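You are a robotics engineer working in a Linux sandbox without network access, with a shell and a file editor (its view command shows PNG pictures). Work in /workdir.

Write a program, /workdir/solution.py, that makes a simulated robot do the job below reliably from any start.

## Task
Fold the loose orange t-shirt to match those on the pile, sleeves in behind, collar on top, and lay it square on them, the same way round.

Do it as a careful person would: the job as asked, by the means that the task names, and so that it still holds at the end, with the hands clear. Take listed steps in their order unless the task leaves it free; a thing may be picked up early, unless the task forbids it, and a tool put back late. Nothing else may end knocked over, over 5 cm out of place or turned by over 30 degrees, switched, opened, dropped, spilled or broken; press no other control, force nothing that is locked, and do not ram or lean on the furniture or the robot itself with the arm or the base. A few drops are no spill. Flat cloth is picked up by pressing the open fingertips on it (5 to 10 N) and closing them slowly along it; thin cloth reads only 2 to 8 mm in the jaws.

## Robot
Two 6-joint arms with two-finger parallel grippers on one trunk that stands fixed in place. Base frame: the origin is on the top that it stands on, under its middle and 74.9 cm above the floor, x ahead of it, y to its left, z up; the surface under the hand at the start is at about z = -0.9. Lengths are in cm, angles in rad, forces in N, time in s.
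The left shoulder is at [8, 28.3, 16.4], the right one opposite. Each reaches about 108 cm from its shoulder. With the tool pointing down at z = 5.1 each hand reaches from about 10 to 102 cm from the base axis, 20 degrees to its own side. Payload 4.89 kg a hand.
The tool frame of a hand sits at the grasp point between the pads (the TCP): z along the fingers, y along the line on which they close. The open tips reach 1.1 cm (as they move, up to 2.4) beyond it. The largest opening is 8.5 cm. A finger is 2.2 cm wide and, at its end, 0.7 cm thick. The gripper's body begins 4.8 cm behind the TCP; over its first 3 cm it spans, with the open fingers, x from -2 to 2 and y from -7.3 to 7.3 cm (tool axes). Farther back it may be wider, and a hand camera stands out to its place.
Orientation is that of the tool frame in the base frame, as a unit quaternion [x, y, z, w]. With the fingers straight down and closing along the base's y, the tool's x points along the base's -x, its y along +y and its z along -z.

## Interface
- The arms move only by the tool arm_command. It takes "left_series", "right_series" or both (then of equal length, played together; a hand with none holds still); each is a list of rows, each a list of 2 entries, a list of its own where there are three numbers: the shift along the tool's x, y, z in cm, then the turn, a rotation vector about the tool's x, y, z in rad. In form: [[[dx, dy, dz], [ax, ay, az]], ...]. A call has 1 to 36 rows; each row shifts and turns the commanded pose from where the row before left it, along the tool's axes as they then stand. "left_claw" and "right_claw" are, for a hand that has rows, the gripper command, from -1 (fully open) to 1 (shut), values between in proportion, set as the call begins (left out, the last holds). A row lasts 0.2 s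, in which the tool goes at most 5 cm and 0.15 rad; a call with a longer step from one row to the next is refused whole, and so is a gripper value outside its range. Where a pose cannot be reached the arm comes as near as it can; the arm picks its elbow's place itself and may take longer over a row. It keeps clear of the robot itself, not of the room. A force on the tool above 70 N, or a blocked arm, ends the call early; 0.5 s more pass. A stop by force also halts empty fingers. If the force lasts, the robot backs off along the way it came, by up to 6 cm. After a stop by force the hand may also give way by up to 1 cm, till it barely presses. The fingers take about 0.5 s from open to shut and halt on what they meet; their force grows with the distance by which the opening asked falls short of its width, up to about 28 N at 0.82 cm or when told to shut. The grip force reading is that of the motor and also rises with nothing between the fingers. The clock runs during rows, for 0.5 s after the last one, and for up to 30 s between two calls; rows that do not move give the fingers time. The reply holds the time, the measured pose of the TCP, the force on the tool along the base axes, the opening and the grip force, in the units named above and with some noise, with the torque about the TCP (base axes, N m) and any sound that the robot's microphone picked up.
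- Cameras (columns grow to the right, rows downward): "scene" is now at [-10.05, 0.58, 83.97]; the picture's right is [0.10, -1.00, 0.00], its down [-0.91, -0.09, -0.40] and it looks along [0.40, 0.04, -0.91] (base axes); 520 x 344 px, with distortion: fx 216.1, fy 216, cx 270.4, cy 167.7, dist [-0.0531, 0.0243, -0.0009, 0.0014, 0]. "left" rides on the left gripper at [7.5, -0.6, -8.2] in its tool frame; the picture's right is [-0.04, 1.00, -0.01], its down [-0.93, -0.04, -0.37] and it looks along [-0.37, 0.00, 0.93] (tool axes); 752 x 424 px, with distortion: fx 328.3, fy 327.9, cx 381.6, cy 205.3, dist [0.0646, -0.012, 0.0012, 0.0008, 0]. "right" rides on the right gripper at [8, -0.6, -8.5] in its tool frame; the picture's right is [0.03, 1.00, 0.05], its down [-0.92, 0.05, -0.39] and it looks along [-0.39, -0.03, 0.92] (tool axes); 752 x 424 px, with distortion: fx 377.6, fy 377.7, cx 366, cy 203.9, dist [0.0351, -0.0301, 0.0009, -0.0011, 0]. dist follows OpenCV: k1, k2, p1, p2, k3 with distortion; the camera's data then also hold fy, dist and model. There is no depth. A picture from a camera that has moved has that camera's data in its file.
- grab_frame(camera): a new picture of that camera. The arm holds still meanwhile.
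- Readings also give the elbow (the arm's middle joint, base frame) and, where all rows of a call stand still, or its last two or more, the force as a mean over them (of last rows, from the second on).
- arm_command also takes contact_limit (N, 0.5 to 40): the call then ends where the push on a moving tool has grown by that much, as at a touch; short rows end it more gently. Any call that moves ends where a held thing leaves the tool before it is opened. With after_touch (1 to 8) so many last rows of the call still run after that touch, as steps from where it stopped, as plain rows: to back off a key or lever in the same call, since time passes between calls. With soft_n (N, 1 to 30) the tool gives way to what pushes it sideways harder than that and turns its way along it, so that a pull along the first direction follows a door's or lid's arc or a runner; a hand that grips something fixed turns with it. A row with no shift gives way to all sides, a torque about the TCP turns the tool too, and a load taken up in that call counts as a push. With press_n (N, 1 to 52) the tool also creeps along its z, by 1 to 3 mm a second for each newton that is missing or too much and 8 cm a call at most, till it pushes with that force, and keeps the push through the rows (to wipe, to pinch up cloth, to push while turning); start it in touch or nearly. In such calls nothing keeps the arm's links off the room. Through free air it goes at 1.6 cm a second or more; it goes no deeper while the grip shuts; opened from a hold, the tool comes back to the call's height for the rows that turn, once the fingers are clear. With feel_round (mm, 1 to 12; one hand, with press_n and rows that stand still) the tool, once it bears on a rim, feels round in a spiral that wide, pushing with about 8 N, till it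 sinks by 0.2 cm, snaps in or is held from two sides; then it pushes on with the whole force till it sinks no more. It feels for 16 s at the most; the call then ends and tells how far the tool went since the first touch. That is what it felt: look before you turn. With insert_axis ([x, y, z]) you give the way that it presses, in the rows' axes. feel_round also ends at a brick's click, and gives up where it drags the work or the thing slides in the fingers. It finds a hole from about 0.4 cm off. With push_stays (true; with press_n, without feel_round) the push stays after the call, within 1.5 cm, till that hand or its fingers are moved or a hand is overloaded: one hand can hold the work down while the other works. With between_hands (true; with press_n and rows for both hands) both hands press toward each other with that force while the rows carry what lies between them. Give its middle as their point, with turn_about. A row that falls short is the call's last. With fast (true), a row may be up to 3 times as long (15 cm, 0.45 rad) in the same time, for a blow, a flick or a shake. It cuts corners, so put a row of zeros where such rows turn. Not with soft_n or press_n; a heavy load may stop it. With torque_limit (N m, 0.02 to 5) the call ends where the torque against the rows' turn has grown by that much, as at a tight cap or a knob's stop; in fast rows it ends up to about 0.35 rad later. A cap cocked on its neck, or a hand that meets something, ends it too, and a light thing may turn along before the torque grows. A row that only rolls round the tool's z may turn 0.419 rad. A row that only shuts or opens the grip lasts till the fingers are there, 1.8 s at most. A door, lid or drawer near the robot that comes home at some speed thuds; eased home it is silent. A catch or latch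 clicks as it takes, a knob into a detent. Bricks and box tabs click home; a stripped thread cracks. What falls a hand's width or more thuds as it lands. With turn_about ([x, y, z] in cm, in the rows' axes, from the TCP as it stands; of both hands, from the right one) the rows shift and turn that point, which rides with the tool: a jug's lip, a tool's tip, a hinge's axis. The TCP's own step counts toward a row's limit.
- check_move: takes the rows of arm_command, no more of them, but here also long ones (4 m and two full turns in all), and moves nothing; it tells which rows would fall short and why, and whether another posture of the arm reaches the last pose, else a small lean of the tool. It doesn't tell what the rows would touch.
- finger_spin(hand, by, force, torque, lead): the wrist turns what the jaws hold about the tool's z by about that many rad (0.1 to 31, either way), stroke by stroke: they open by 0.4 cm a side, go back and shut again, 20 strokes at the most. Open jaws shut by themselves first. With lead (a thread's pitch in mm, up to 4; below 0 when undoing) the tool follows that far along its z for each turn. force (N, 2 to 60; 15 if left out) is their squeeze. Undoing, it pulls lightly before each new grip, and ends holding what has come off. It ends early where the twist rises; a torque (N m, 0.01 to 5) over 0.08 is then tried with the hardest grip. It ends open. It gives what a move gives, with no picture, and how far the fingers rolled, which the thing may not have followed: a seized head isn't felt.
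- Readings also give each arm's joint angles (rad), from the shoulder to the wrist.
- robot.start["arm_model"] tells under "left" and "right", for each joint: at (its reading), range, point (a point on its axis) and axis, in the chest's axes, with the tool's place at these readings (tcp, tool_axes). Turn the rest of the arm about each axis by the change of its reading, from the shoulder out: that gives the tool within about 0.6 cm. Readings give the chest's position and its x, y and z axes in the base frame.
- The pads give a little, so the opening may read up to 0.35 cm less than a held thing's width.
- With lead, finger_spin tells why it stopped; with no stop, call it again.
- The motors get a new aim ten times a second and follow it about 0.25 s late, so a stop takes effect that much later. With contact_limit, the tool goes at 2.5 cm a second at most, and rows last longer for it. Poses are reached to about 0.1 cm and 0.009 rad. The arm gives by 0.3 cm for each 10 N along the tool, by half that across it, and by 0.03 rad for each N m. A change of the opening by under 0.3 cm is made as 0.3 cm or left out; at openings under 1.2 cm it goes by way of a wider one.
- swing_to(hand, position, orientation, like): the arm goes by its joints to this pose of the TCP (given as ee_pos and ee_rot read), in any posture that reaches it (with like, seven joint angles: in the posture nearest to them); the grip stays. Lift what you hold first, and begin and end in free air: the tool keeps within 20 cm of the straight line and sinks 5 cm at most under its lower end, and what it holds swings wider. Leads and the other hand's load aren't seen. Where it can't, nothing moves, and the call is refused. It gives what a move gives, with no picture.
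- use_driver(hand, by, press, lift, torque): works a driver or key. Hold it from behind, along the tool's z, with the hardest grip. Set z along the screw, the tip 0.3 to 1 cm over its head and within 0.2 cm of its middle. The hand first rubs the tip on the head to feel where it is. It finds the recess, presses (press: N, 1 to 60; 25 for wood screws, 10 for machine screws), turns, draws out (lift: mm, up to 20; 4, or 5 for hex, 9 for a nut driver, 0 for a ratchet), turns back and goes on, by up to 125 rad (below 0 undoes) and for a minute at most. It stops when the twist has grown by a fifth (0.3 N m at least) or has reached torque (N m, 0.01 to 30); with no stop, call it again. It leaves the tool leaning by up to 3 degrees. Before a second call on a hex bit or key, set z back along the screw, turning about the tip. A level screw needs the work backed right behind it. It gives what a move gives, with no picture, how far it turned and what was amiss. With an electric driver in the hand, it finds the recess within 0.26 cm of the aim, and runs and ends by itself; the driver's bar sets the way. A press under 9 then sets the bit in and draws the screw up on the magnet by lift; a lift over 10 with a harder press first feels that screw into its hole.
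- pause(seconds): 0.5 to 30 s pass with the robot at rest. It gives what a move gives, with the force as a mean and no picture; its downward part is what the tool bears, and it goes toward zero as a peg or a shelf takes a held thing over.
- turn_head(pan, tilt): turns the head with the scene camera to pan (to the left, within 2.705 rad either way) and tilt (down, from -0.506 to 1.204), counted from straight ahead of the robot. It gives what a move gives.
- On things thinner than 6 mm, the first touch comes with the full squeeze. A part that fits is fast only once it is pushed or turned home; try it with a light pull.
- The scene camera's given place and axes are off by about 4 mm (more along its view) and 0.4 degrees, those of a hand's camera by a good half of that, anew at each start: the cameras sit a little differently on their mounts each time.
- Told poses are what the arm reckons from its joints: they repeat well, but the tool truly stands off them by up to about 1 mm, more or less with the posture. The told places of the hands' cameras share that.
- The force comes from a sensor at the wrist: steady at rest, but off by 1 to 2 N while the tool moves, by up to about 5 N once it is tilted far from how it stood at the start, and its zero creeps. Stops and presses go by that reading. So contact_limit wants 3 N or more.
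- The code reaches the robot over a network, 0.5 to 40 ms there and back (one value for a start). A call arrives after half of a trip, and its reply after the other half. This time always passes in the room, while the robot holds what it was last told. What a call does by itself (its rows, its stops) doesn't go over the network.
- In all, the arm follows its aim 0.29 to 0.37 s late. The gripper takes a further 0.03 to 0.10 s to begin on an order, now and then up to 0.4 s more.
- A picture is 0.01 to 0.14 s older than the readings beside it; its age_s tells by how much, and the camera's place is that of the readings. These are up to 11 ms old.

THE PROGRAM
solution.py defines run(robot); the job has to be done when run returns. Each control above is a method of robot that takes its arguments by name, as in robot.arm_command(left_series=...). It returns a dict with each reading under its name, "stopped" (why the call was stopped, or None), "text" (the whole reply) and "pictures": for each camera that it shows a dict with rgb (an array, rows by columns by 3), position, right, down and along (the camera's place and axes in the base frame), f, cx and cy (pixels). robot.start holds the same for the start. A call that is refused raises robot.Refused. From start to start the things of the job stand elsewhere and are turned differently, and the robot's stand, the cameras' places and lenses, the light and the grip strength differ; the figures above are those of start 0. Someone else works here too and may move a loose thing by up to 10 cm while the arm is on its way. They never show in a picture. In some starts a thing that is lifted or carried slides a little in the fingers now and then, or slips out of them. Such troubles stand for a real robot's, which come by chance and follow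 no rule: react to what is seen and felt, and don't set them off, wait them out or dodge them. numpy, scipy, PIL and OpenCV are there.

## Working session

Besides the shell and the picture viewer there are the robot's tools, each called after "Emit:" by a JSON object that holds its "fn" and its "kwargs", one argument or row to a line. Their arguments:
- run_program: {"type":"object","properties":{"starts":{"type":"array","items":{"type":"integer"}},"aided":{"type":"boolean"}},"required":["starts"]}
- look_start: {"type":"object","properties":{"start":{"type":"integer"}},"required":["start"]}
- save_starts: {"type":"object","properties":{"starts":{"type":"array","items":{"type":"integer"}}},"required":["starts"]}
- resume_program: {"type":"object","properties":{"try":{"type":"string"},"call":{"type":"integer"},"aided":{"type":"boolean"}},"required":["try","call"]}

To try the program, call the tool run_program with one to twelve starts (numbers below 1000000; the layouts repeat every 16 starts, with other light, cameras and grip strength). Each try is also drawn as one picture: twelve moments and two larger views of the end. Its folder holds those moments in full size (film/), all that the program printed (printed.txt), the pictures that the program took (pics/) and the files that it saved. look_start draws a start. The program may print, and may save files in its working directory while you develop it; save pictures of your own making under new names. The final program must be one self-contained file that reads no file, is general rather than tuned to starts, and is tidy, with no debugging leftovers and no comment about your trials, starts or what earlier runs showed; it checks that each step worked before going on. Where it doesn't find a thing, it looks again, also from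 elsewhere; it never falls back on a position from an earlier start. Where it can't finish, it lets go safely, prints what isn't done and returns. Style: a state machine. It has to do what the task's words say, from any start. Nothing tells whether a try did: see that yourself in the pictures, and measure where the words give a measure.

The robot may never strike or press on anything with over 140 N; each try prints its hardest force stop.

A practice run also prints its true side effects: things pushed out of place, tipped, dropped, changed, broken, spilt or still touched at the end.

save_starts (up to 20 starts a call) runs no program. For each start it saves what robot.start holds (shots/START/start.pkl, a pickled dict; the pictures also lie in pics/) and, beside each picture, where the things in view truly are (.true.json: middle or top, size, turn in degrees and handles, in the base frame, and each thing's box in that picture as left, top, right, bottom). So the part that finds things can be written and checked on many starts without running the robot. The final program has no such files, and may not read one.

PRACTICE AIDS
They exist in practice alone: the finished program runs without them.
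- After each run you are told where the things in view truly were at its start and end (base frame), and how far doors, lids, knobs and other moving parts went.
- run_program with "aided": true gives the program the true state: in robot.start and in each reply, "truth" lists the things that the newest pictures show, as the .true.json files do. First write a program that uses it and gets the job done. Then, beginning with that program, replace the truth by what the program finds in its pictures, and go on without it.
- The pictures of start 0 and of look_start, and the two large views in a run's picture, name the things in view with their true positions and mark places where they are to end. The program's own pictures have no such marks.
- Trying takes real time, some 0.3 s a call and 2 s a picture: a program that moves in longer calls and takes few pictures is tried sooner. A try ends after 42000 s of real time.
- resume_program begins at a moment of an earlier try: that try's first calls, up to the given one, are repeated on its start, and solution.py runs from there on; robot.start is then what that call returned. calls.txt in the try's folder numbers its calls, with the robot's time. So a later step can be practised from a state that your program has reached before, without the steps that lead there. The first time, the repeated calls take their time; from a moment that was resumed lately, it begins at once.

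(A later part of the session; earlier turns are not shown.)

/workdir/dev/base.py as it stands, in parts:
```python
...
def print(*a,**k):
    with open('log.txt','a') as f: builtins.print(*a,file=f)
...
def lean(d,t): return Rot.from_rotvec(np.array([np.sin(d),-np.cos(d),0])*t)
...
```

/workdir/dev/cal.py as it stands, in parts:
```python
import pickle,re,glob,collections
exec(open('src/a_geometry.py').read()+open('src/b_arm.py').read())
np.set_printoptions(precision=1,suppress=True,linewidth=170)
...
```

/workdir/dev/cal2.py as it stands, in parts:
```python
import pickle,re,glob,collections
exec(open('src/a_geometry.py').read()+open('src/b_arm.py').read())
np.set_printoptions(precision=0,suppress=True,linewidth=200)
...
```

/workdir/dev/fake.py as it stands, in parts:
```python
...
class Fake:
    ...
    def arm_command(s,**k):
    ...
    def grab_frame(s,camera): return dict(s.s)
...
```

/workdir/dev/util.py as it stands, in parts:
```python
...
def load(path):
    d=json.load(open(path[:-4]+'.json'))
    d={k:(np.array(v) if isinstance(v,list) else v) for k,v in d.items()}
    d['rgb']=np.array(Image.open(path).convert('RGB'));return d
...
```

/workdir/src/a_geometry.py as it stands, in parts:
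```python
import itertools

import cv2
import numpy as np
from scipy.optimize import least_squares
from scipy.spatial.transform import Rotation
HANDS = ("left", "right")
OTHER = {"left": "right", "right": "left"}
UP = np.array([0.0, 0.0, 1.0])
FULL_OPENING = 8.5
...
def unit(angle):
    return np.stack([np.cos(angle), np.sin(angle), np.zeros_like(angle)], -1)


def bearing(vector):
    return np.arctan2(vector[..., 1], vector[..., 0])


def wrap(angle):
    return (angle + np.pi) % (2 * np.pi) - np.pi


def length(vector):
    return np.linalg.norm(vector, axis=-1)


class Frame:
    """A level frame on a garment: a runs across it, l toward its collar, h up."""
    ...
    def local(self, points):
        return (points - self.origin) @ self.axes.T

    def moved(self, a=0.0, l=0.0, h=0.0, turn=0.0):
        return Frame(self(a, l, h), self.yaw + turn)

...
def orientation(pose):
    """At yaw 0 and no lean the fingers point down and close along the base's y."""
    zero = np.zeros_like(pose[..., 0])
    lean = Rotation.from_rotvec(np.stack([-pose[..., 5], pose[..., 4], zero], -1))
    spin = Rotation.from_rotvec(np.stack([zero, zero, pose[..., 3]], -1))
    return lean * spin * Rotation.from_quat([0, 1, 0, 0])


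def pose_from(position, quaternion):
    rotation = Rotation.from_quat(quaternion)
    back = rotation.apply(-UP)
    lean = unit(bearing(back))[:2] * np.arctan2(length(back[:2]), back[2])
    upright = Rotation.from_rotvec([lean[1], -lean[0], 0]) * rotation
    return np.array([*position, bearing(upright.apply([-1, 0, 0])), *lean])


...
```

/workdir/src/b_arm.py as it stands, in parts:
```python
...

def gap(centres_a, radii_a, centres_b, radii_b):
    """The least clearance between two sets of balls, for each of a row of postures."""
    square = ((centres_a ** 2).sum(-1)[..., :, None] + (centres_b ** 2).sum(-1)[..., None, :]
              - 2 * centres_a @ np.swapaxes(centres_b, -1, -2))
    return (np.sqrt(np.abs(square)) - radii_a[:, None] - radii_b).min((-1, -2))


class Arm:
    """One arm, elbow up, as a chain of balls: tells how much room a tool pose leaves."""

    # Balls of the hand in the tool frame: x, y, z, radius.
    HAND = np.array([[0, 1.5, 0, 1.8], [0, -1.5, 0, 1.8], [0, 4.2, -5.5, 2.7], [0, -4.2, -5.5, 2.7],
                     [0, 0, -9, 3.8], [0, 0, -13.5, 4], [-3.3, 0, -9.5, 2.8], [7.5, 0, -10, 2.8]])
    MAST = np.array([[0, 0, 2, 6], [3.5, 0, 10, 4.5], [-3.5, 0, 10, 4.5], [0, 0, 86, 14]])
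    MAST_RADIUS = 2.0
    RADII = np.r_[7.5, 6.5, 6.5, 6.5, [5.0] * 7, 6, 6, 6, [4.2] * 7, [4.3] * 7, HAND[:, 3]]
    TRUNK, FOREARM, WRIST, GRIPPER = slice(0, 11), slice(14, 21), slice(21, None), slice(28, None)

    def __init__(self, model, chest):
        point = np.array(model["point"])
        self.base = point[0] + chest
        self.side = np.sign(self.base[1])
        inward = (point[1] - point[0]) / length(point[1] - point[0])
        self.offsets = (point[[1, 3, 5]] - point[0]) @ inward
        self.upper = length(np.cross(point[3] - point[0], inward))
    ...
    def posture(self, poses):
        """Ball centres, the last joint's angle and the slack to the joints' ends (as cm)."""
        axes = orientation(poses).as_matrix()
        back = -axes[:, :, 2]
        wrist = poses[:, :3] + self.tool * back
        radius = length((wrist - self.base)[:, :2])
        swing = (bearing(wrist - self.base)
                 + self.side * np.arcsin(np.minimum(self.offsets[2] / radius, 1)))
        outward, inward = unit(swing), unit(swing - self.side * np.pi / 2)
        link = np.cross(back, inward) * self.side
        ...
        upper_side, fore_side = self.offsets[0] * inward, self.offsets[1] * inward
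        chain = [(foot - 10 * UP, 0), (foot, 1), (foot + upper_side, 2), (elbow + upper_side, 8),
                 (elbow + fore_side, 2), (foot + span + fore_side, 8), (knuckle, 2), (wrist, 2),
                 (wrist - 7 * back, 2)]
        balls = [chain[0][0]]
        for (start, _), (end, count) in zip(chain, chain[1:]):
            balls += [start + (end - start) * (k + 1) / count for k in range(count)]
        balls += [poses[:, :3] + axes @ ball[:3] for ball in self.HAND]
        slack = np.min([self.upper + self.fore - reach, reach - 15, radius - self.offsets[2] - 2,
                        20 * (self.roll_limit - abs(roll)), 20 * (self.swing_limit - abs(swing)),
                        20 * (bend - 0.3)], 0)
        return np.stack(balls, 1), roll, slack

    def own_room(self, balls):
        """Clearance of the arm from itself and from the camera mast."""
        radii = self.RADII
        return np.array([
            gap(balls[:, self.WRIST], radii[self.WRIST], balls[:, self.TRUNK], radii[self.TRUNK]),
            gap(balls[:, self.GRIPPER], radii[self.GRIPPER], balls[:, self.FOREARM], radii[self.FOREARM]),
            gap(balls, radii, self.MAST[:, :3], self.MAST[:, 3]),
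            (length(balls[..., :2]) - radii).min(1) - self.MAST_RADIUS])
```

View /workdir/pics/m.png

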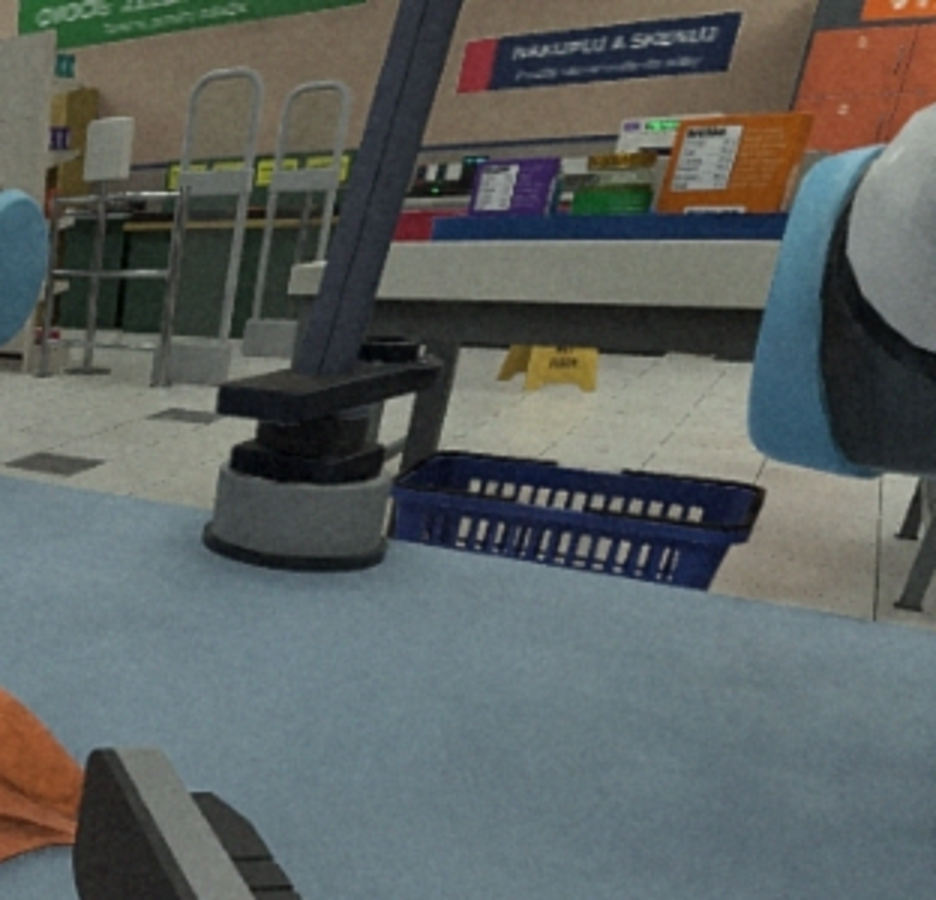

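```bash
cd /workdir && python3 - <<'EOF'
s=open('src/b_arm.py').read()
s=s.replace('''    MAST = np.array([[0, 0, 2, 6], [3.5, 0, 10, 4.5], [-3.5, 0, 10, 4.5], [0, 0, 86, 14]])
    MAST_RADIUS = 2.0
    RADII = np.r_[7.5, 6.5, 6.5, 6.5, [5.0] * 7, 6, 6, 6, [4.2] * 7, [4.3] * 7, HAND[:, 3]]
''','''    MAST = np.array([[0, 0, 2, 5.5], [2.5, 0, 9, 3.5], [-6, 0, 9, 4], [-8, 0, 3, 4]]
                    + [[-0.27 * (z - 5), 0, z, 2.6] for z in range(12, 82, 4)])
    RADII = np.r_[7.5, 7, 7, 7.5, [5.2] * 7, 7.5, 6.5, 6.5, [4.4] * 7, 5, 4.5, 5.7, 4.5, 5.7, 4.3, 4.3,
                  HAND[:, 3]]
''')
s=s.replace('''            gap(balls, radii, self.MAST[:, :3], self.MAST[:, 3]),
            (length(balls[..., :2]) - radii).min(1) - self.MAST_RADIUS])''','''            gap(balls, radii, self.MAST[:4, :3], self.MAST[:4, 3]),gap(balls, radii, self.MAST[4:, :3], self.MAST[4:, 3])])''')
open('src/b_arm.py','w').write(s)
EOF
python3 dev/cal.py | tail -n +7 | grep -v "^     .-"
```

```text
ok min [-94.   -0.8   4.   -4.7  -1.4  -3.9] 
 [[-2.3  0.   4.3 -3.  -1.1 -2.2]
 [-2.   0.7  5.  -1.8 -0.8 -0.8]
 [-1.6  1.2  5.9 -1.  -0.3  0. ]]
the arm would meet the robot's body [-0.5  0.2  1.   1.8  3.5]
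 col 1 160 [0.8 1.5 1.8 2.3 4. ]
 col 3 62 [-1.8 -0.9 -0.2  0.2  1.2]
 col 4 164 [-0.7  0.   0.5  0.8  1.8]
     [ 3.8  3.5 12.5 13.9 11.4 37.7] [  1.6 -28.6   6.1   4.   -0.3   0.4] right
     [ 2.9  4.  11.3 19.6 17.5 39. ] [20.1 45.1  4.9  2.3  0.5 -0.4] left
     [ 2.8  2.7 13.4 20.  20.2 41.2] [ 9.3 24.1 21.7 -2.2  0.   0. ] left
     [ 5.1  2.6 14.9 25.7 15.2 36.9] [ 27.8 -38.4  13.1   1.9   0.2  -0.6] right
     [11.6  2.5 13.4 14.3 11.5 32.4] [ 0.5 24.7 14.1 -0.   0.2 -0.4] left
     [12.3  2.3 14.7 29.7 19.7 36.1] [ 25.4 -51.8  12.6   0.9  -0.1  -0.6] right
     [ 2.2  2.2 11.8 20.5 10.9 40.8] [ 20.  -44.4   6.5  -2.    0.4   0.3] right
     [10.8  2.1 14.4 16.4 11.7 34.1] [-1.8 21.  21.3 -3.2  0.6 -0.2] left
the arm can't take that pose from this posture [-2.8 -2.4 -2.4 -2.2 -2.2]
joint 3 at its end (1 is at the shoulder [-1.  -0.7 -0.5 -0.5 -0.4]
the arm would meet the other arm [-0.2  0.7  1.9  2.6  3.7]
     [14.  30.4 10.9 27.1 14.2  3.7] [  9.  -12.3  43.9  -1.7   0.    0. ] left
     [13.6 29.8 13.8 18.8 16.8  3.4] [14.9  8.2 28.   2.5  0.5  0.4] right
     [11.4 31.1 13.4 23.7 17.9  3.2] [28.4 16.7 40.1  0.7  0.   0. ] right
     [14.  29.1 13.8 24.3 21.   2.9] [25.7 21.1 36.2  1.5 -0.1 -0.4] right
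     [13.2 29.6 11.8 24.2 16.4  2.8] [28.7  9.2 22.9  0.3 -0.1  0.4] right
     [14.  28.5 12.4 19.  15.1  2.6] [15.2 16.5 23.5  2.   0.   0. ] right
     [13.7 28.  15.6 18.  12.9  2.6] [11.4 16.9 22.7  1.   0.1 -0.1] right
     [14.  30.  13.8 24.7 15.2  2.4] [25.4 22.4 24.8  1.1  0.   0. ] right
joint 6 at its end (1 is at the shoulder [-1.9 -1.2 -1.1 -1.  -0.7]
```

```bash
cd /workdir && python3 - <<'EOF'
import sys;sys.path.insert(0,'dev')
from util import *
import glob,json
# survey pictures with the true frame: measure print and pile outline
out=[]
for s in (5,2,8,9,3,1):
    T=json.load(open(f'shots/{s}/pics/000_scene.true.json'));T=T if isinstance(T,list) else T['things']
    t=[x for x in T if x['name'].startswith('folded')]
    print(s,[(x['centre'],x['corners'],x['top_z']) for x in t][:1])
print(sorted(glob.glob('runs/00[237]*/pics/*.png')))
EOF
```

```text
5 [([54.4, -43.0, 4.2], [[65.9, -48.9, 4.8], [59.7, -31.3, 4.8], [41.3, -40.4, 4.3], [45.9, -53.5, 4.3]], 5.3)]
2 [([47.1, -46.5, 4.5], [[59.7, -49.2, 5.2], [46.8, -33.2, 4.7], [34.9, -40.6, 4.6], [43.9, -59.1, 5.1]], 5.6)]
8 [([46.6, -40.2, 4.0], [[58.6, -35.5, 4.6], [39.0, -29.2, 4.1], [33.2, -41.9, 4.1], [50.8, -52.4, 4.5]], 5.0)]
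9 [([21.7, -12.5, 4.4], [[31.2, -21.4, 4.9], [30.2, -2.7, 5.0], [9.9, -6.3, 4.5], [10.6, -20.3, 4.5]], 5.5)]
3 [([35.7, -14.9, 4.3], [[46.6, -21.7, 4.9], [41.9, -3.7, 4.7], [23.0, -11.1, 4.4], [26.5, -24.6, 4.4]], 5.4)]
1 [([25.8, -14.4, 4.4], [[38.2, -10.6, 5.0], [21.5, -2.2, 5.1], [14.6, -21.5, 4.6], [27.0, -27.8, 4.5]], 5.5)]
['runs/002_start1/pics/000_left.png', 'runs/002_start1/pics/000_right.png', 'runs/002_start1/pics/000_scene.png', 'runs/003_start5/pics/000_left.png', 'runs/003_start5/pics/000_right.png', 'runs/003_start5/pics/000_scene.png', 'runs/003_start5/pics/002_left.png', 'runs/003_start5/pics/003_right.png', 'runs/003_start5/pics/006_left.png', 'runs/003_start5/pics/008_right.png', 'runs/003_start5/pics/017_right.png', 'runs/003_start5/pics/018_left.png', 'runs/003_start5/pics/020_right.png', 'runs/003_start5/pics/021_left.png', 'runs/003_start5/pics/023_right.png', 'runs/003_start5/pics/024_left.png', 'runs/003_start5/pics/025_scene.png', 'runs/007_start11/pics/000_left.png', 'runs/007_start11/pics/000_right.png', 'runs/007_start11/pics/000_scene.png', 'runs/007_start11/pics/018_right.png', 'runs/007_start11/pics/019_left.png', 'runs/007_start11/pics/022_scene.png', 'runs/007_start11/pics/024_scene.png']
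```

```bash
cd /workdir && python3 - <<'EOF'
s=open('src/b_arm.py').read()
s=s[:s.index('        slack = np.min(')]
s=s.replace('''"""Ball centres, the last joint's angle and the slack to the joints' ends (as cm)."""''','''"""For each pose: the balls' centres, and the room (cm) to joint ends, arm and mast."""''')
s+='''        balls, radii = np.stack(balls, 1), self.RADII
        room = [self.upper + self.fore - 0.5 - reach, reach - 15.5, radius - self.offsets[2] - 1.5,
                20 * (self.roll_limit - 0.03 - abs(roll)), 20 * (self.swing_limit - abs(swing)),
                20 * (bend - 0.3), gap(balls, radii, self.MAST[:, :3], self.MAST[:, 3]) - 1.5]
        for part, other in ((self.WRIST, self.TRUNK), (self.GRIPPER, self.FOREARM)):
            room.append(gap(balls[:, part], radii[part], balls[:, other], radii[other]) - CLEARANCE)
        return balls, np.min(room, 0)

    def polar(self, pose):
        """A pose as seen from the arm's base: bearing, distance, height, yaw against the bearing, lean."""
        offset = pose[..., :2] - self.base[:2]
        result = np.array(pose)
        result[..., 0], result[..., 1] = bearing(offset), length(offset)
        result[..., 3] -= result[..., 0]
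        return result

    def cartesian(self, polar):
        result = np.array(polar, float)
        result[..., 3] += result[..., 0]
        result[..., :2] = self.base[:2] + result[..., 1:2] * unit(result[..., 0])[..., :2]
        return result

    def unwound(self, path):
        """The same path with its yaw in the full turn that suits the last joint."""
        yaw = self.polar(path)[:, 3]
        middle = (yaw.max() + yaw.min()) / 2 - 0.25 * self.side
        return path + [0, 0, 0, wrap(middle) - middle, 0, 0]


def subdivided(paths, step, turn):
    """Equally long paths with each leg cut into pieces of at most this step (cm) and turn (rad)."""
    legs = np.diff(paths, axis=1)
    counts = np.maximum(length(legs[..., :3]) / step, length(legs[..., 3:]) / turn).max(0)
    marks = np.r_[0, np.cumsum(np.maximum(np.ceil(counts), 1))]
    ticks = np.arange(marks[-1] + 1)
    return [np.stack([np.interp(ticks, marks, column) for column in path.T], 1) for path in paths]


class Planner:
    """Deals paths out to the hands and finds ways through free air."""

    AMPLE = 4.0

    def __init__(self, start):
        self.arms = {hand: Arm(start["arm_model"][hand], start["chest position"]) for hand in HANDS}
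        self.random = np.random.default_rng(0)

    def raised(self, hand):
        """A pose in which the arm hides little from the scene camera."""
        arm = self.arms[hand]
        return arm.cartesian([-0.2 * arm.side, 46, 38, 0, 0, 0])

    def aside(self, hand):
        """A pose that leaves the middle to the other arm."""
        arm = self.arms[hand]
        return arm.cartesian([0.55 * arm.side, 45, 40, 0, 0, 0])

    def holds(self, hand, path, leans, half_turns=(0, 1)):
        """The ways for one hand to do a path: jaws either way round, leaning across them."""
        arm, ways = self.arms[hand], list(itertools.product(leans, half_turns))
        sideways = np.c_[np.zeros((len(path), 4)), unit(path[:, 3])[:, :2]]
        paths = [arm.unwound(path + lean * sideways + [0, 0, 0, np.pi * k, 0, 0]) for lean, k in ways]
        balls, room = arm.posture(np.concatenate(paths))
        return [Hold(path, centres, rooms.min(), 4 * abs(lean)) for path, centres, rooms, (lean, _)
                in zip(paths, np.split(balls, len(ways)), np.split(room, len(ways)), ways)]

    def share(self, paths, leans=(0.0,)):
        """The feasible ways to give two paths to the two hands, as (score, paths), best first."""
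        found = []
        for left_path, right_path in (paths, paths[::-1]):
            lefts = [hold for hold in self.holds("left", left_path, leans) if hold.room > 0]
            rights = lefts and [hold for hold in self.holds("right", right_path, leans) if hold.room > 0]
            for left, right in itertools.product(lefts, rights):
                between = gap(left.balls, Arm.RADII, right.balls, Arm.RADII).min() - CLEARANCE
                if between > 0:
                    score = min(between, left.room, right.room, self.AMPLE) - left.cost - right.cost
                    found.append((score, {"left": left.path, "right": right.path}))
        return sorted(found, key=lambda option: -option[0])

    def alone(self, hand, hold):
        """The room for a hold while the other arm is aside."""
        idle, _ = self.arms[OTHER[hand]].posture(self.aside(OTHER[hand])[None])
        return min(hold.room, gap(hold.balls, Arm.RADII, idle, Arm.RADII).min() - CLEARANCE, self.AMPLE)

    def room(self, paths, laden):
        """The room at each pose of both hands' paths; from a laden hand hangs the folded shirt."""
        balls, rooms = zip(*(self.arms[hand].posture(paths[hand]) for hand in HANDS))
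        rooms = [*rooms, gap(balls[0], Arm.RADII, balls[1], Arm.RADII) - CLEARANCE]
        if laden:
            path, trunk = paths[laden], balls[HANDS.index(laden)][:, Arm.TRUNK]
            cloth = np.stack([path[:, :3] + a * unit(path[:, 3]) - depth * UP
                              for a in (-6, 0, 6) for depth in (3, 10, 17)], 1)
            rooms += [gap(cloth, np.full(9, 2.5), Arm.MAST[:, :3], Arm.MAST[:, 3]),
                      gap(cloth, np.full(9, 2.5), trunk, Arm.RADII[Arm.TRUNK])]
        return np.min(rooms, 0)

    def routes(self, starts, goals, laden=None):
        """Yields clear ways to the goals: the plain arch first, then ever wider detours."""
        share = np.linspace(0, 1, 25)[:, None]
        arch = np.sin(np.pi * share) ** 0.75
        for spread in np.linspace(0, 1.5, 900):
            paths = {hand: np.tile(starts[hand], (len(share), 1)) for hand in HANDS}
            for hand, goal in goals.items():
                arm = self.arms[hand]
                start, end = arm.polar(starts[hand]), arm.polar(goal)
                detour = spread * self.random.normal(0, [0.3, 8, 8, 0.5, 0.15, 0.15])
                detour[2] = abs(detour[2]) + min(length(goal[:2] - starts[hand][:2]) / 5, 4)
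                pace = np.exp(spread * self.random.normal(0, 0.5, 6))
                progress = share * pace / (1 + share * (pace - 1))
                paths[hand] = arm.cartesian(start + progress * (end - start) + arch * detour)
            room = self.room(paths, laden)
            if room.min() >= min(room[0], room[-1], 2.5) - 0.3:
                yield paths
'''
s=s.replace('''def gap(''','''CLEARANCE = 2.5
Hold = namedtuple("Hold", "path balls room cost")


def gap(''',1)
open('src/b_arm.py','w').write(s)
s=open('src/a_geometry.py').read()
s=s.replace("import itertools\n","import itertools\nfrom collections import namedtuple\n").replace("from scipy.optimize","from scipy import ndimage\nfrom scipy.optimize")
open('src/a_geometry.py','w').write(s)
EOF
cat > src/c_hands.py <<'EOF'


# ---------------------------------------------------------------- moving the hands

class Trouble(Exception):
    """A step did not work; the job has to take stock before it goes on."""


class Hands:
    """Runs paths of poses on the robot and checks that they were followed."""

    def __init__(self, robot, planner):
        self.robot, self.planner, self.reading = robot, planner, robot.start

    def pose(self, hand):
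        pose = pose_from(self.reading[hand + "_ee_pos"], self.reading[hand + "_ee_rot"])
        joints = self.reading[hand + "_joint angles"]
        wound = self.planner.arms[hand].side * (joints[6] - joints[0])
        pose[3] = wound + wrap(pose[3] - wound)
        return pose

    def opening(self, hand):
        return self.reading[hand + "_gripper_width"]

    def picture(self, camera):
        return self.robot.grab_frame(camera=camera)["pictures"][camera]

    @staticmethod
    def rows(path):
        rotations = orientation(path)
        inverse = rotations[:-1].inv()
        shifts, turns = inverse.apply(np.diff(path[:, :3], axis=0)), (inverse * rotations[1:]).as_rotvec()
        return np.stack([shifts, turns], 1).tolist()

    def command(self, rows, opening=None, **options):
        for hand in rows:
            options[hand + "_series"] = rows[hand]
            if opening is not None:
                options[hand + "_claw"] = float(1 - 2 * opening / FULL_OPENING)
        self.reading = self.robot.arm_command(**options)
        if self.reading["stopped"] and "contact_limit" not in options:
            raise Trouble(self.reading["stopped"])

    def stay(self, hands, count, opening=None, **options):
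        self.command({hand: np.zeros((count, 2, 3)).tolist() for hand in hands}, opening, **options)

    def follow(self, paths, step=2.5, turn=0.12, opening=None, **options):
        """Goes through the poses of these paths, from where the hands are."""
        fine = subdivided([np.vstack([self.pose(hand), paths[hand]]) for hand in paths], step, turn)
        for first in range(0, len(fine[0]) - 1, 36):
            part = {hand: path[first:first + 37] for hand, path in zip(paths, fine)}
            self.command({hand: self.rows(part[hand]) for hand in part}, opening, **options)
            miss = max(length(self.pose(hand)[:3] - part[hand][-1, :3]) for hand in part)
            if self.reading["stopped"]:
                return
            if miss > 1.5 and not options:
                raise Trouble("an arm fell short of its path")

    def shift(self, shifts, **options):
        self.follow({hand: self.pose(hand) + np.r_[shift, 0, 0, 0] for hand, shift in shifts.items()},
                    **options)

    def in_reach(self, paths):
        """Asks the robot itself about paths that begin where the hands are."""
        count = len(next(iter(paths.values())))
        picks = np.linspace(0, count - 1, min(count, 37)).round().astype(int)
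        try:
            reply = self.robot.check_move(**{hand + "_series": self.rows(paths[hand][picks]) for hand in paths})
        except self.robot.Refused:
            return False
        return "would fall short" not in reply["text"]

    def travel(self, paths, opening=None, laden=None):
        """Goes through free air to where these paths begin, if the way and the paths are in reach."""
        starts = {hand: self.pose(hand) for hand in HANDS}
        paths = {hand: np.atleast_2d(path) for hand, path in paths.items()}
        count = max(map(len, paths.values()))
        routes = self.planner.routes(starts, {hand: paths[hand][0] for hand in paths}, laden)
        for route in itertools.islice(routes, 4):
            if self.in_reach({hand: np.vstack([route[hand][:-1:2], np.broadcast_to(paths[hand], (count, 6))])
                              for hand in paths}):
                step, turn = (2.5, 0.09) if laden else (4.8, 0.14)
                self.follow({hand: route[hand][2::2] for hand in paths}, step, turn, opening)
                return True
        return False

    def begin(self, options, opening=None):
        """Travels to the beginning of the best option that is in reach, and returns its paths."""
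        for _, paths in options[:8]:
            idle = {hand: self.planner.aside(hand) for hand in HANDS if hand not in paths}
            if self.travel({**paths, **idle}, opening):
                return paths
        raise Trouble("no way to reach the work")
EOF
cat > src/d_vision.py <<'EOF'


# ---------------------------------------------------------------- seeing

def densified(polygon, step=0.5):
    closed = np.vstack([polygon, polygon[:1]])
    marks = np.r_[0, np.cumsum(length(np.diff(closed, axis=0)))]
    return np.stack([np.interp(np.arange(0, marks[-1], step), marks, column) for column in closed.T], 1)


def project(picture, points):
    """Columns and rows of points in a picture; far outside it for points that it can't show."""
    rays = points - picture["position"]
    depth = np.maximum(rays @ picture["along"], 1e-3)
    x, y = rays @ picture["right"] / depth, rays @ picture["down"] / depth
    k1, k2, p1, p2, k3 = picture.get("dist", np.zeros(5))
    r2 = x * x + y * y
    radial = 1 + r2 * (k1 + r2 * (k2 + r2 * k3))
    column = picture["cx"] + picture["f"] * (x * radial + 2 * p1 * x * y + p2 * (r2 + 2 * x * x))
    row = picture["cy"] + picture.get("fy", picture["f"]) * (y * radial + 2 * p2 * x * y + p1 * (r2 + 2 * y * y))
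    return [np.where(r2 < 2.6, pixel, -99).astype(np.float32) for pixel in (column, row)]
EOF
cat > dev/s1.py <<'EOF'

def look(hands,planner,frame,outline,stereo=True):
    opts=[]
    for k in range(12):
        F=frame.moved(turn=k*np.pi/6);p=F.local(frame(*outline.T));lo,hi=p.min(0),p.max(0)
        H=max(1.2*(hi[1]-lo[1])+6,.6*(hi[0]-lo[0])+8);c=(lo+hi)/2
        path=F.pose(c[0]+np.array([-4.5,4.5]),c[1]+5.4,H-10,lean_l=.25)
        for hand in HANDS:
            hold,=planner.holds(hand,path,(0,),(0,));r=planner.alone(hand,hold)
            if r>0: opts.append((r-H/5-abs(planner.arms[hand].polar(hold.path[0])[3])/4,{hand:hold.path}))
    paths=hands.begin(sorted(opts,key=lambda o:-o[0]),8.5);hand,=paths
    hands.picture(hand);hands.follow({hand:paths[hand][[1,1]]});hands.picture(hand)
def run(robot):
    P=Planner(robot.start);H=Hands(robot,P)
    print(H.travel({h:P.raised(h) for h in HANDS}))
    robot.turn_head(pan=0,tilt=1.2);T=robot.grab_frame(camera='scene')['truth']
    robot.turn_head(pan=-1.2,tilt=1.2);T=T+robot.grab_frame(camera='scene')['truth']
    import pickle;pickle.dump(T,open('T.pkl','wb'))
    sh=[t for t in T if t['name']=='orange t-shirt'][0];c=np.array(sh['own_corners']);o=(c[0]+c[1])/2
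    F=Frame(o,bearing(np.array(sh['neck'])-o))
    look(H,P,F,np.array([[-16.6,0],[16.6,0],[26,34],[-26,34],[5,45],[-5,45]]))
    p=max([t for t in T if t['name'].startswith('folded')],key=lambda t:t['top_z'])
    D={(60,-28):65,(26,-14):65,(47,-46):33,(36,-15):15,(56,-21):41,(54,-43):19.5,(24,-15):-45,(33,37):200,(47,-40):-23,(22,-12.5):0,(35,38):90,(-8.6,-18):-50,(-7,-23):10,(37,40.5):165,(21.5,24):189}
    y=D[min(D,key=lambda k:length(np.array(k)-p['centre'][:2]))]
    look(H,P,Frame(np.array(p['centre'])+.8*UP,np.radians(y)),np.array([[-9,-11],[9,-11],[9,11],[-9,11]]))
EOF
cat src/[a-d]_*.py dev/s1.py > solution.py; python3 -c "import solution"
```

```text
(no output)
```

Emit:
{"fn": "run_program", "kwargs": {
  "starts": [0,1,3,4,6,7,10,11,12,13,14,15],
  "aided": true
}}

```text
start 0: the program ran to its end; ended at 22 s after 16 calls; force stops 0; side effects: none; picture: runs/014_start0/film.png
truly, at the start (base frame, cm): orange t-shirt middle [33.4, 2.9, -0.7], its own corners (two of the hem, then the upper outer ends) [[5.4, -2.5, -0.8], [29.6, -25.3, -0.7], [59.4, -6.2, -0.8], [22.8, 28.5, -0.6]], the middle of its top edge [47.3, 17.7, -0.8], 100% lying open; folded orange t-shirt middle [60.5, -28.2, 4.0]; folded orange t-shirt middle [60.0, -27.8, 2.0]; folded orange t-shirt middle [60.3, -28.6, 0.0]
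truly, at the end (base frame, cm): orange t-shirt middle [33.4, 2.9, -0.7], its own corners (two of the hem, then the upper outer ends) [[5.4, -2.5, -0.8], [29.6, -25.3, -0.7], [59.4, -6.2, -0.8], [22.8, 28.5, -0.6]], the middle of its top edge [47.3, 17.7, -0.8], 100% lying open; folded orange t-shirt middle [60.5, -28.2, 4.0]; folded orange t-shirt middle [60.0, -27.8, 2.0]; folded orange t-shirt middle [60.3, -28.6, 0.0]
True

start 1: the program crashed; ended at 11 s after 11 calls; force stops 0; side effects: none; picture: runs/014_start1/film.png
truly, at the start (base frame, cm): orange t-shirt middle [48.2, 23.0, -0.3], its own corners (two of the hem, then the upper outer ends) [[25.5, 40.2, -0.3], [24.7, 6.9, -0.3], [59.1, -2.5, -0.2], [60.3, 47.9, -0.2]], the middle of its top edge [68.5, 22.5, -0.3], 100% lying open; folded orange t-shirt middle [25.8, -14.4, 4.4]; folded orange t-shirt middle [25.3, -14.0, 2.4]; folded orange t-shirt middle [25.6, -14.8, 0.5]
truly, at the end (base frame, cm): orange t-shirt middle [48.2, 23.0, -0.3], its own corners (two of the hem, then the upper outer ends) [[25.5, 40.2, -0.3], [24.7, 6.9, -0.3], [59.1, -2.5, -0.2], [60.3, 47.9, -0.2]], the middle of its top edge [68.5, 22.5, -0.3], 100% lying open
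True
Traceback (most recent call last):
  File "solution.py", line 394, in run
    p=max([t for t in T if t['name'].startswith('folded')],key=lambda t:t['top_z'])
ValueError: max() iterable argument is empty

start 3: the program ran to its end; ended at 16 s after 16 calls; force stops 0; side effects: none; picture: runs/014_start3/film.png
truly, at the start (base frame, cm): orange t-shirt middle [37.5, 17.7, -0.2], its own corners (two of the hem, then the upper outer ends) [[17.9, 38.2, -0.5], [11.8, 5.7, -0.5], [44.5, -8.3, 3.5], [53.3, 40.2, -0.2]], the middle of its top edge [57.2, 13.9, -0.5], 100% lying open; folded orange t-shirt middle [35.7, -14.9, 4.3]; folded orange t-shirt middle [35.6, -14.3, 2.3]; folded orange t-shirt middle [35.3, -15.0, 0.3]
truly, at the end (base frame, cm): orange t-shirt middle [37.5, 17.7, -0.2], its own corners (two of the hem, then the upper outer ends) [[17.9, 38.2, -0.5], [11.8, 5.7, -0.5], [44.5, -8.3, 3.5], [53.3, 40.2, -0.2]], the middle of its top edge [57.2, 13.9, -0.5], 100% lying open; folded orange t-shirt middle [35.7, -14.9, 4.3]; folded orange t-shirt middle [35.6, -14.3, 2.3]; folded orange t-shirt middle [35.3, -15.0, 0.3]
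True

start 4: the program ran to its end; ended at 18 s after 16 calls; force stops 0; side effects: none; picture: runs/014_start4/film.png
truly, at the start (base frame, cm): orange t-shirt middle [27.1, 2.4, 0.0], its own corners (two of the hem, then the upper outer ends) [[3.1, -13.0, -0.1], [34.1, -25.3, 0.0], [54.8, 3.8, 0.0], [7.9, 22.3, 0.0]], the middle of its top edge [34.6, 21.3, -0.1], 100% lying open; folded orange t-shirt middle [55.9, -21.1, 4.7]; folded orange t-shirt middle [55.6, -20.6, 2.7]; folded orange t-shirt middle [55.5, -21.4, 0.7]
truly, at the end (base frame, cm): orange t-shirt middle [27.1, 2.4, 0.0], its own corners (two of the hem, then the upper outer ends) [[3.1, -13.0, -0.1], [34.1, -25.3, 0.0], [54.8, 3.8, 0.0], [7.9, 22.3, 0.0]], the middle of its top edge [34.6, 21.3, -0.1], 100% lying open; folded orange t-shirt middle [55.9, -21.1, 4.7]; folded orange t-shirt middle [55.6, -20.6, 2.7]; folded orange t-shirt middle [55.5, -21.4, 0.7]
True

start 6: the program crashed; ended at 11 s after 11 calls; force stops 0; side effects: none; picture: runs/014_start6/film.png
truly, at the start (base frame, cm): orange t-shirt middle [46.4, 24.9, 0.2], its own corners (two of the hem, then the upper outer ends) [[28.5, 47.2, 0.2], [19.6, 15.1, 0.2], [50.7, -2.4, 0.3], [64.1, 46.2, 0.2]], the middle of its top edge [65.9, 19.6, 0.2], 100% lying open; folded orange t-shirt middle [23.9, -14.6, 4.9]; folded orange t-shirt middle [24.4, -14.3, 2.9]; folded orange t-shirt middle [23.6, -14.3, 1.0]
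truly, at the end (base frame, cm): orange t-shirt middle [46.4, 24.9, 0.2], its own corners (two of the hem, then the upper outer ends) [[28.5, 47.2, 0.2], [19.6, 15.1, 0.2], [50.7, -2.4, 0.3], [64.1, 46.2, 0.2]], the middle of its top edge [65.9, 19.6, 0.2], 100% lying open
True
Traceback (most recent call last):
  File "solution.py", line 394, in run
    p=max([t for t in T if t['name'].startswith('folded')],key=lambda t:t['top_z'])
ValueError: max() iterable argument is empty

start 7: the program ran to its end; ended at 18 s after 16 calls; force stops 0; side effects: none; picture: runs/014_start7/film.png
truly, at the start (base frame, cm): orange t-shirt middle [27.7, -14.9, 0.1], its own corners (two of the hem, then the upper outer ends) [[55.8, -19.7, 0.0], [41.3, 10.2, 0.1], [6.4, 2.8, 0.2], [28.5, -42.5, 0.1]], the middle of its top edge [9.5, -23.7, 0.0], 100% lying open
truly, at the end (base frame, cm): orange t-shirt middle [27.7, -14.9, 0.1], its own corners (two of the hem, then the upper outer ends) [[55.8, -19.7, 0.0], [41.3, 10.2, 0.1], [6.4, 2.8, 0.2], [28.5, -42.5, 0.1]], the middle of its top edge [9.5, -23.7, 0.0], 100% lying open; folded orange t-shirt middle [31.3, 37.3, 4.8]; folded orange t-shirt middle [31.5, 36.8, 2.8]; folded orange t-shirt middle [31.7, 37.5, 0.8]
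True

start 10: the program ran to its end; ended at 20 s after 16 calls; force stops 0; side effects: none; picture: runs/014_start10/film.png
truly, at the start (base frame, cm): orange t-shirt middle [28.7, 3.1, -0.4], its own corners (two of the hem, then the upper outer ends) [[53.7, -10.8, -0.5], [49.8, 22.3, -0.4], [14.5, 26.8, -0.4], [20.3, -23.3, -0.3]], the middle of its top edge [8.6, 0.8, -0.5], 100% lying open; folded orange t-shirt middle [34.8, 38.0, 4.3]; folded orange t-shirt middle [34.2, 38.1, 2.3]; folded orange t-shirt middle [34.8, 37.5, 0.4]
truly, at the end (base frame, cm): orange t-shirt middle [28.7, 3.1, -0.4], its own corners (two of the hem, then the upper outer ends) [[53.7, -10.8, -0.5], [49.8, 22.3, -0.4], [14.5, 26.8, -0.4], [20.3, -23.3, -0.3]], the middle of its top edge [8.6, 0.8, -0.5], 100% lying open; folded orange t-shirt middle [34.8, 38.0, 4.3]; folded orange t-shirt middle [34.2, 38.1, 2.3]; folded orange t-shirt middle [34.8, 37.5, 0.4]
True

start 11: the program crashed; ended at 11 s after 11 calls; force stops 0; side effects: none; picture: runs/014_start11/film.png
truly, at the start (base frame, cm): orange t-shirt middle [36.7, 6.1, -0.6], its own corners (two of the hem, then the upper outer ends) [[30.6, 34.0, -0.6], [8.4, 9.2, -0.6], [28.4, -20.3, -0.5], [62.1, 17.2, -0.5]], the middle of its top edge [51.8, -7.4, -0.6], 100% lying open
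truly, at the end (base frame, cm): orange t-shirt middle [36.7, 6.1, -0.6], its own corners (two of the hem, then the upper outer ends) [[30.6, 34.0, -0.6], [8.4, 9.2, -0.6], [28.4, -20.3, -0.5], [62.1, 17.2, -0.5]], the middle of its top edge [51.8, -7.4, -0.6], 100% lying open
True
Traceback (most recent call last):
  File "solution.py", line 394, in run
    p=max([t for t in T if t['name'].startswith('folded')],key=lambda t:t['top_z'])
ValueError: max() iterable argument is empty

start 12: the program crashed; ended at 11 s after 11 calls; force stops 0; side effects: none; picture: runs/014_start12/film.png
truly, at the start (base frame, cm): orange t-shirt middle [43.6, 26.9, 0.0], its own corners (two of the hem, then the upper outer ends) [[22.9, 46.6, -0.1], [18.3, 13.6, 0.0], [51.4, 0.3, 0.0], [58.5, 50.1, 0.0]], the middle of its top edge [63.6, 24.1, -0.1], 100% lying open; folded orange t-shirt middle [21.1, -12.8, 4.7]; folded orange t-shirt middle [21.2, -12.2, 2.7]; folded orange t-shirt middle [20.6, -12.8, 0.7]
truly, at the end (base frame, cm): orange t-shirt middle [43.6, 26.9, 0.0], its own corners (two of the hem, then the upper outer ends) [[22.9, 46.6, -0.1], [18.3, 13.6, 0.0], [51.4, 0.3, 0.0], [58.5, 50.1, 0.0]], the middle of its top edge [63.6, 24.1, -0.1], 100% lying open
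True
Traceback (most recent call last):
  File "solution.py", line 394, in run
    p=max([t for t in T if t['name'].startswith('folded')],key=lambda t:t['top_z'])
ValueError: max() iterable argument is empty

start 13: the program crashed; ended at 11 s after 11 calls; force stops 0; side effects: none; picture: runs/014_start13/film.png
truly, at the start (base frame, cm): orange t-shirt middle [35.2, 8.3, 0.1], its own corners (two of the hem, then the upper outer ends) [[20.3, 32.6, 0.0], [7.4, 1.9, 0.1], [36.1, -19.4, 0.1], [55.5, 27.2, 0.1]], the middle of its top edge [53.9, 0.5, 0.0], 100% lying open
truly, at the end (base frame, cm): orange t-shirt middle [35.2, 8.3, 0.1], its own corners (two of the hem, then the upper outer ends) [[20.3, 32.6, 0.0], [7.4, 1.9, 0.1], [36.1, -19.4, 0.1], [55.5, 27.2, 0.1]], the middle of its top edge [53.9, 0.5, 0.0], 100% lying open
True
Traceback (most recent call last):
  File "solution.py", line 394, in run
    p=max([t for t in T if t['name'].startswith('folded')],key=lambda t:t['top_z'])
ValueError: max() iterable argument is empty

start 14: the program ran to its end; ended at 17 s after 16 calls; force stops 0; side effects: none; picture: runs/014_start14/film.png
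truly, at the start (base frame, cm): orange t-shirt middle [28.4, 3.7, -0.5], its own corners (two of the hem, then the upper outer ends) [[52.8, -11.0, -0.6], [50.1, 22.2, -0.5], [14.9, 28.0, -0.5], [19.0, -22.3, -0.4]], the middle of its top edge [8.2, 2.1, -0.6], 100% lying open; folded orange t-shirt middle [37.3, 40.5, 4.2]; folded orange t-shirt middle [37.0, 40.0, 2.2]; folded orange t-shirt middle [37.7, 40.4, 0.3]
truly, at the end (base frame, cm): orange t-shirt middle [28.4, 3.7, -0.5], its own corners (two of the hem, then the upper outer ends) [[52.8, -11.0, -0.6], [50.1, 22.2, -0.5], [14.9, 28.0, -0.5], [19.0, -22.3, -0.4]], the middle of its top edge [8.2, 2.1, -0.6], 100% lying open; folded orange t-shirt middle [37.3, 40.5, 4.2]; folded orange t-shirt middle [37.0, 40.0, 2.2]; folded orange t-shirt middle [37.7, 40.4, 0.3]
True

start 15: the program crashed; ended at 11 s after 11 calls; force stops 0; side effects: none; picture: runs/014_start15/film.png
truly, at the start (base frame, cm): orange t-shirt middle [31.8, -20.3, 0.0], its own corners (two of the hem, then the upper outer ends) [[60.1, -23.0, 0.0], [43.3, 5.7, 0.0], [9.9, -4.1, -0.1], [34.5, -47.9, 0.1]], the middle of its top edge [14.2, -30.4, 0.0], 100% lying open; folded orange t-shirt middle [21.5, 24.1, 4.8]; folded orange t-shirt middle [21.5, 23.5, 2.7]
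truly, at the end (base frame, cm): orange t-shirt middle [31.8, -20.3, 0.0], its own corners (two of the hem, then the upper outer ends) [[60.1, -23.0, 0.0], [43.3, 5.7, 0.0], [9.9, -4.1, -0.1], [34.5, -47.9, 0.1]], the middle of its top edge [14.2, -30.4, 0.0], 100% lying open
True
Traceback (most recent call last):
  File "solution.py", line 394, in run
    p=max([t for t in T if t['name'].startswith('folded')],key=lambda t:t['top_z'])
ValueError: max() iterable argument is empty
```

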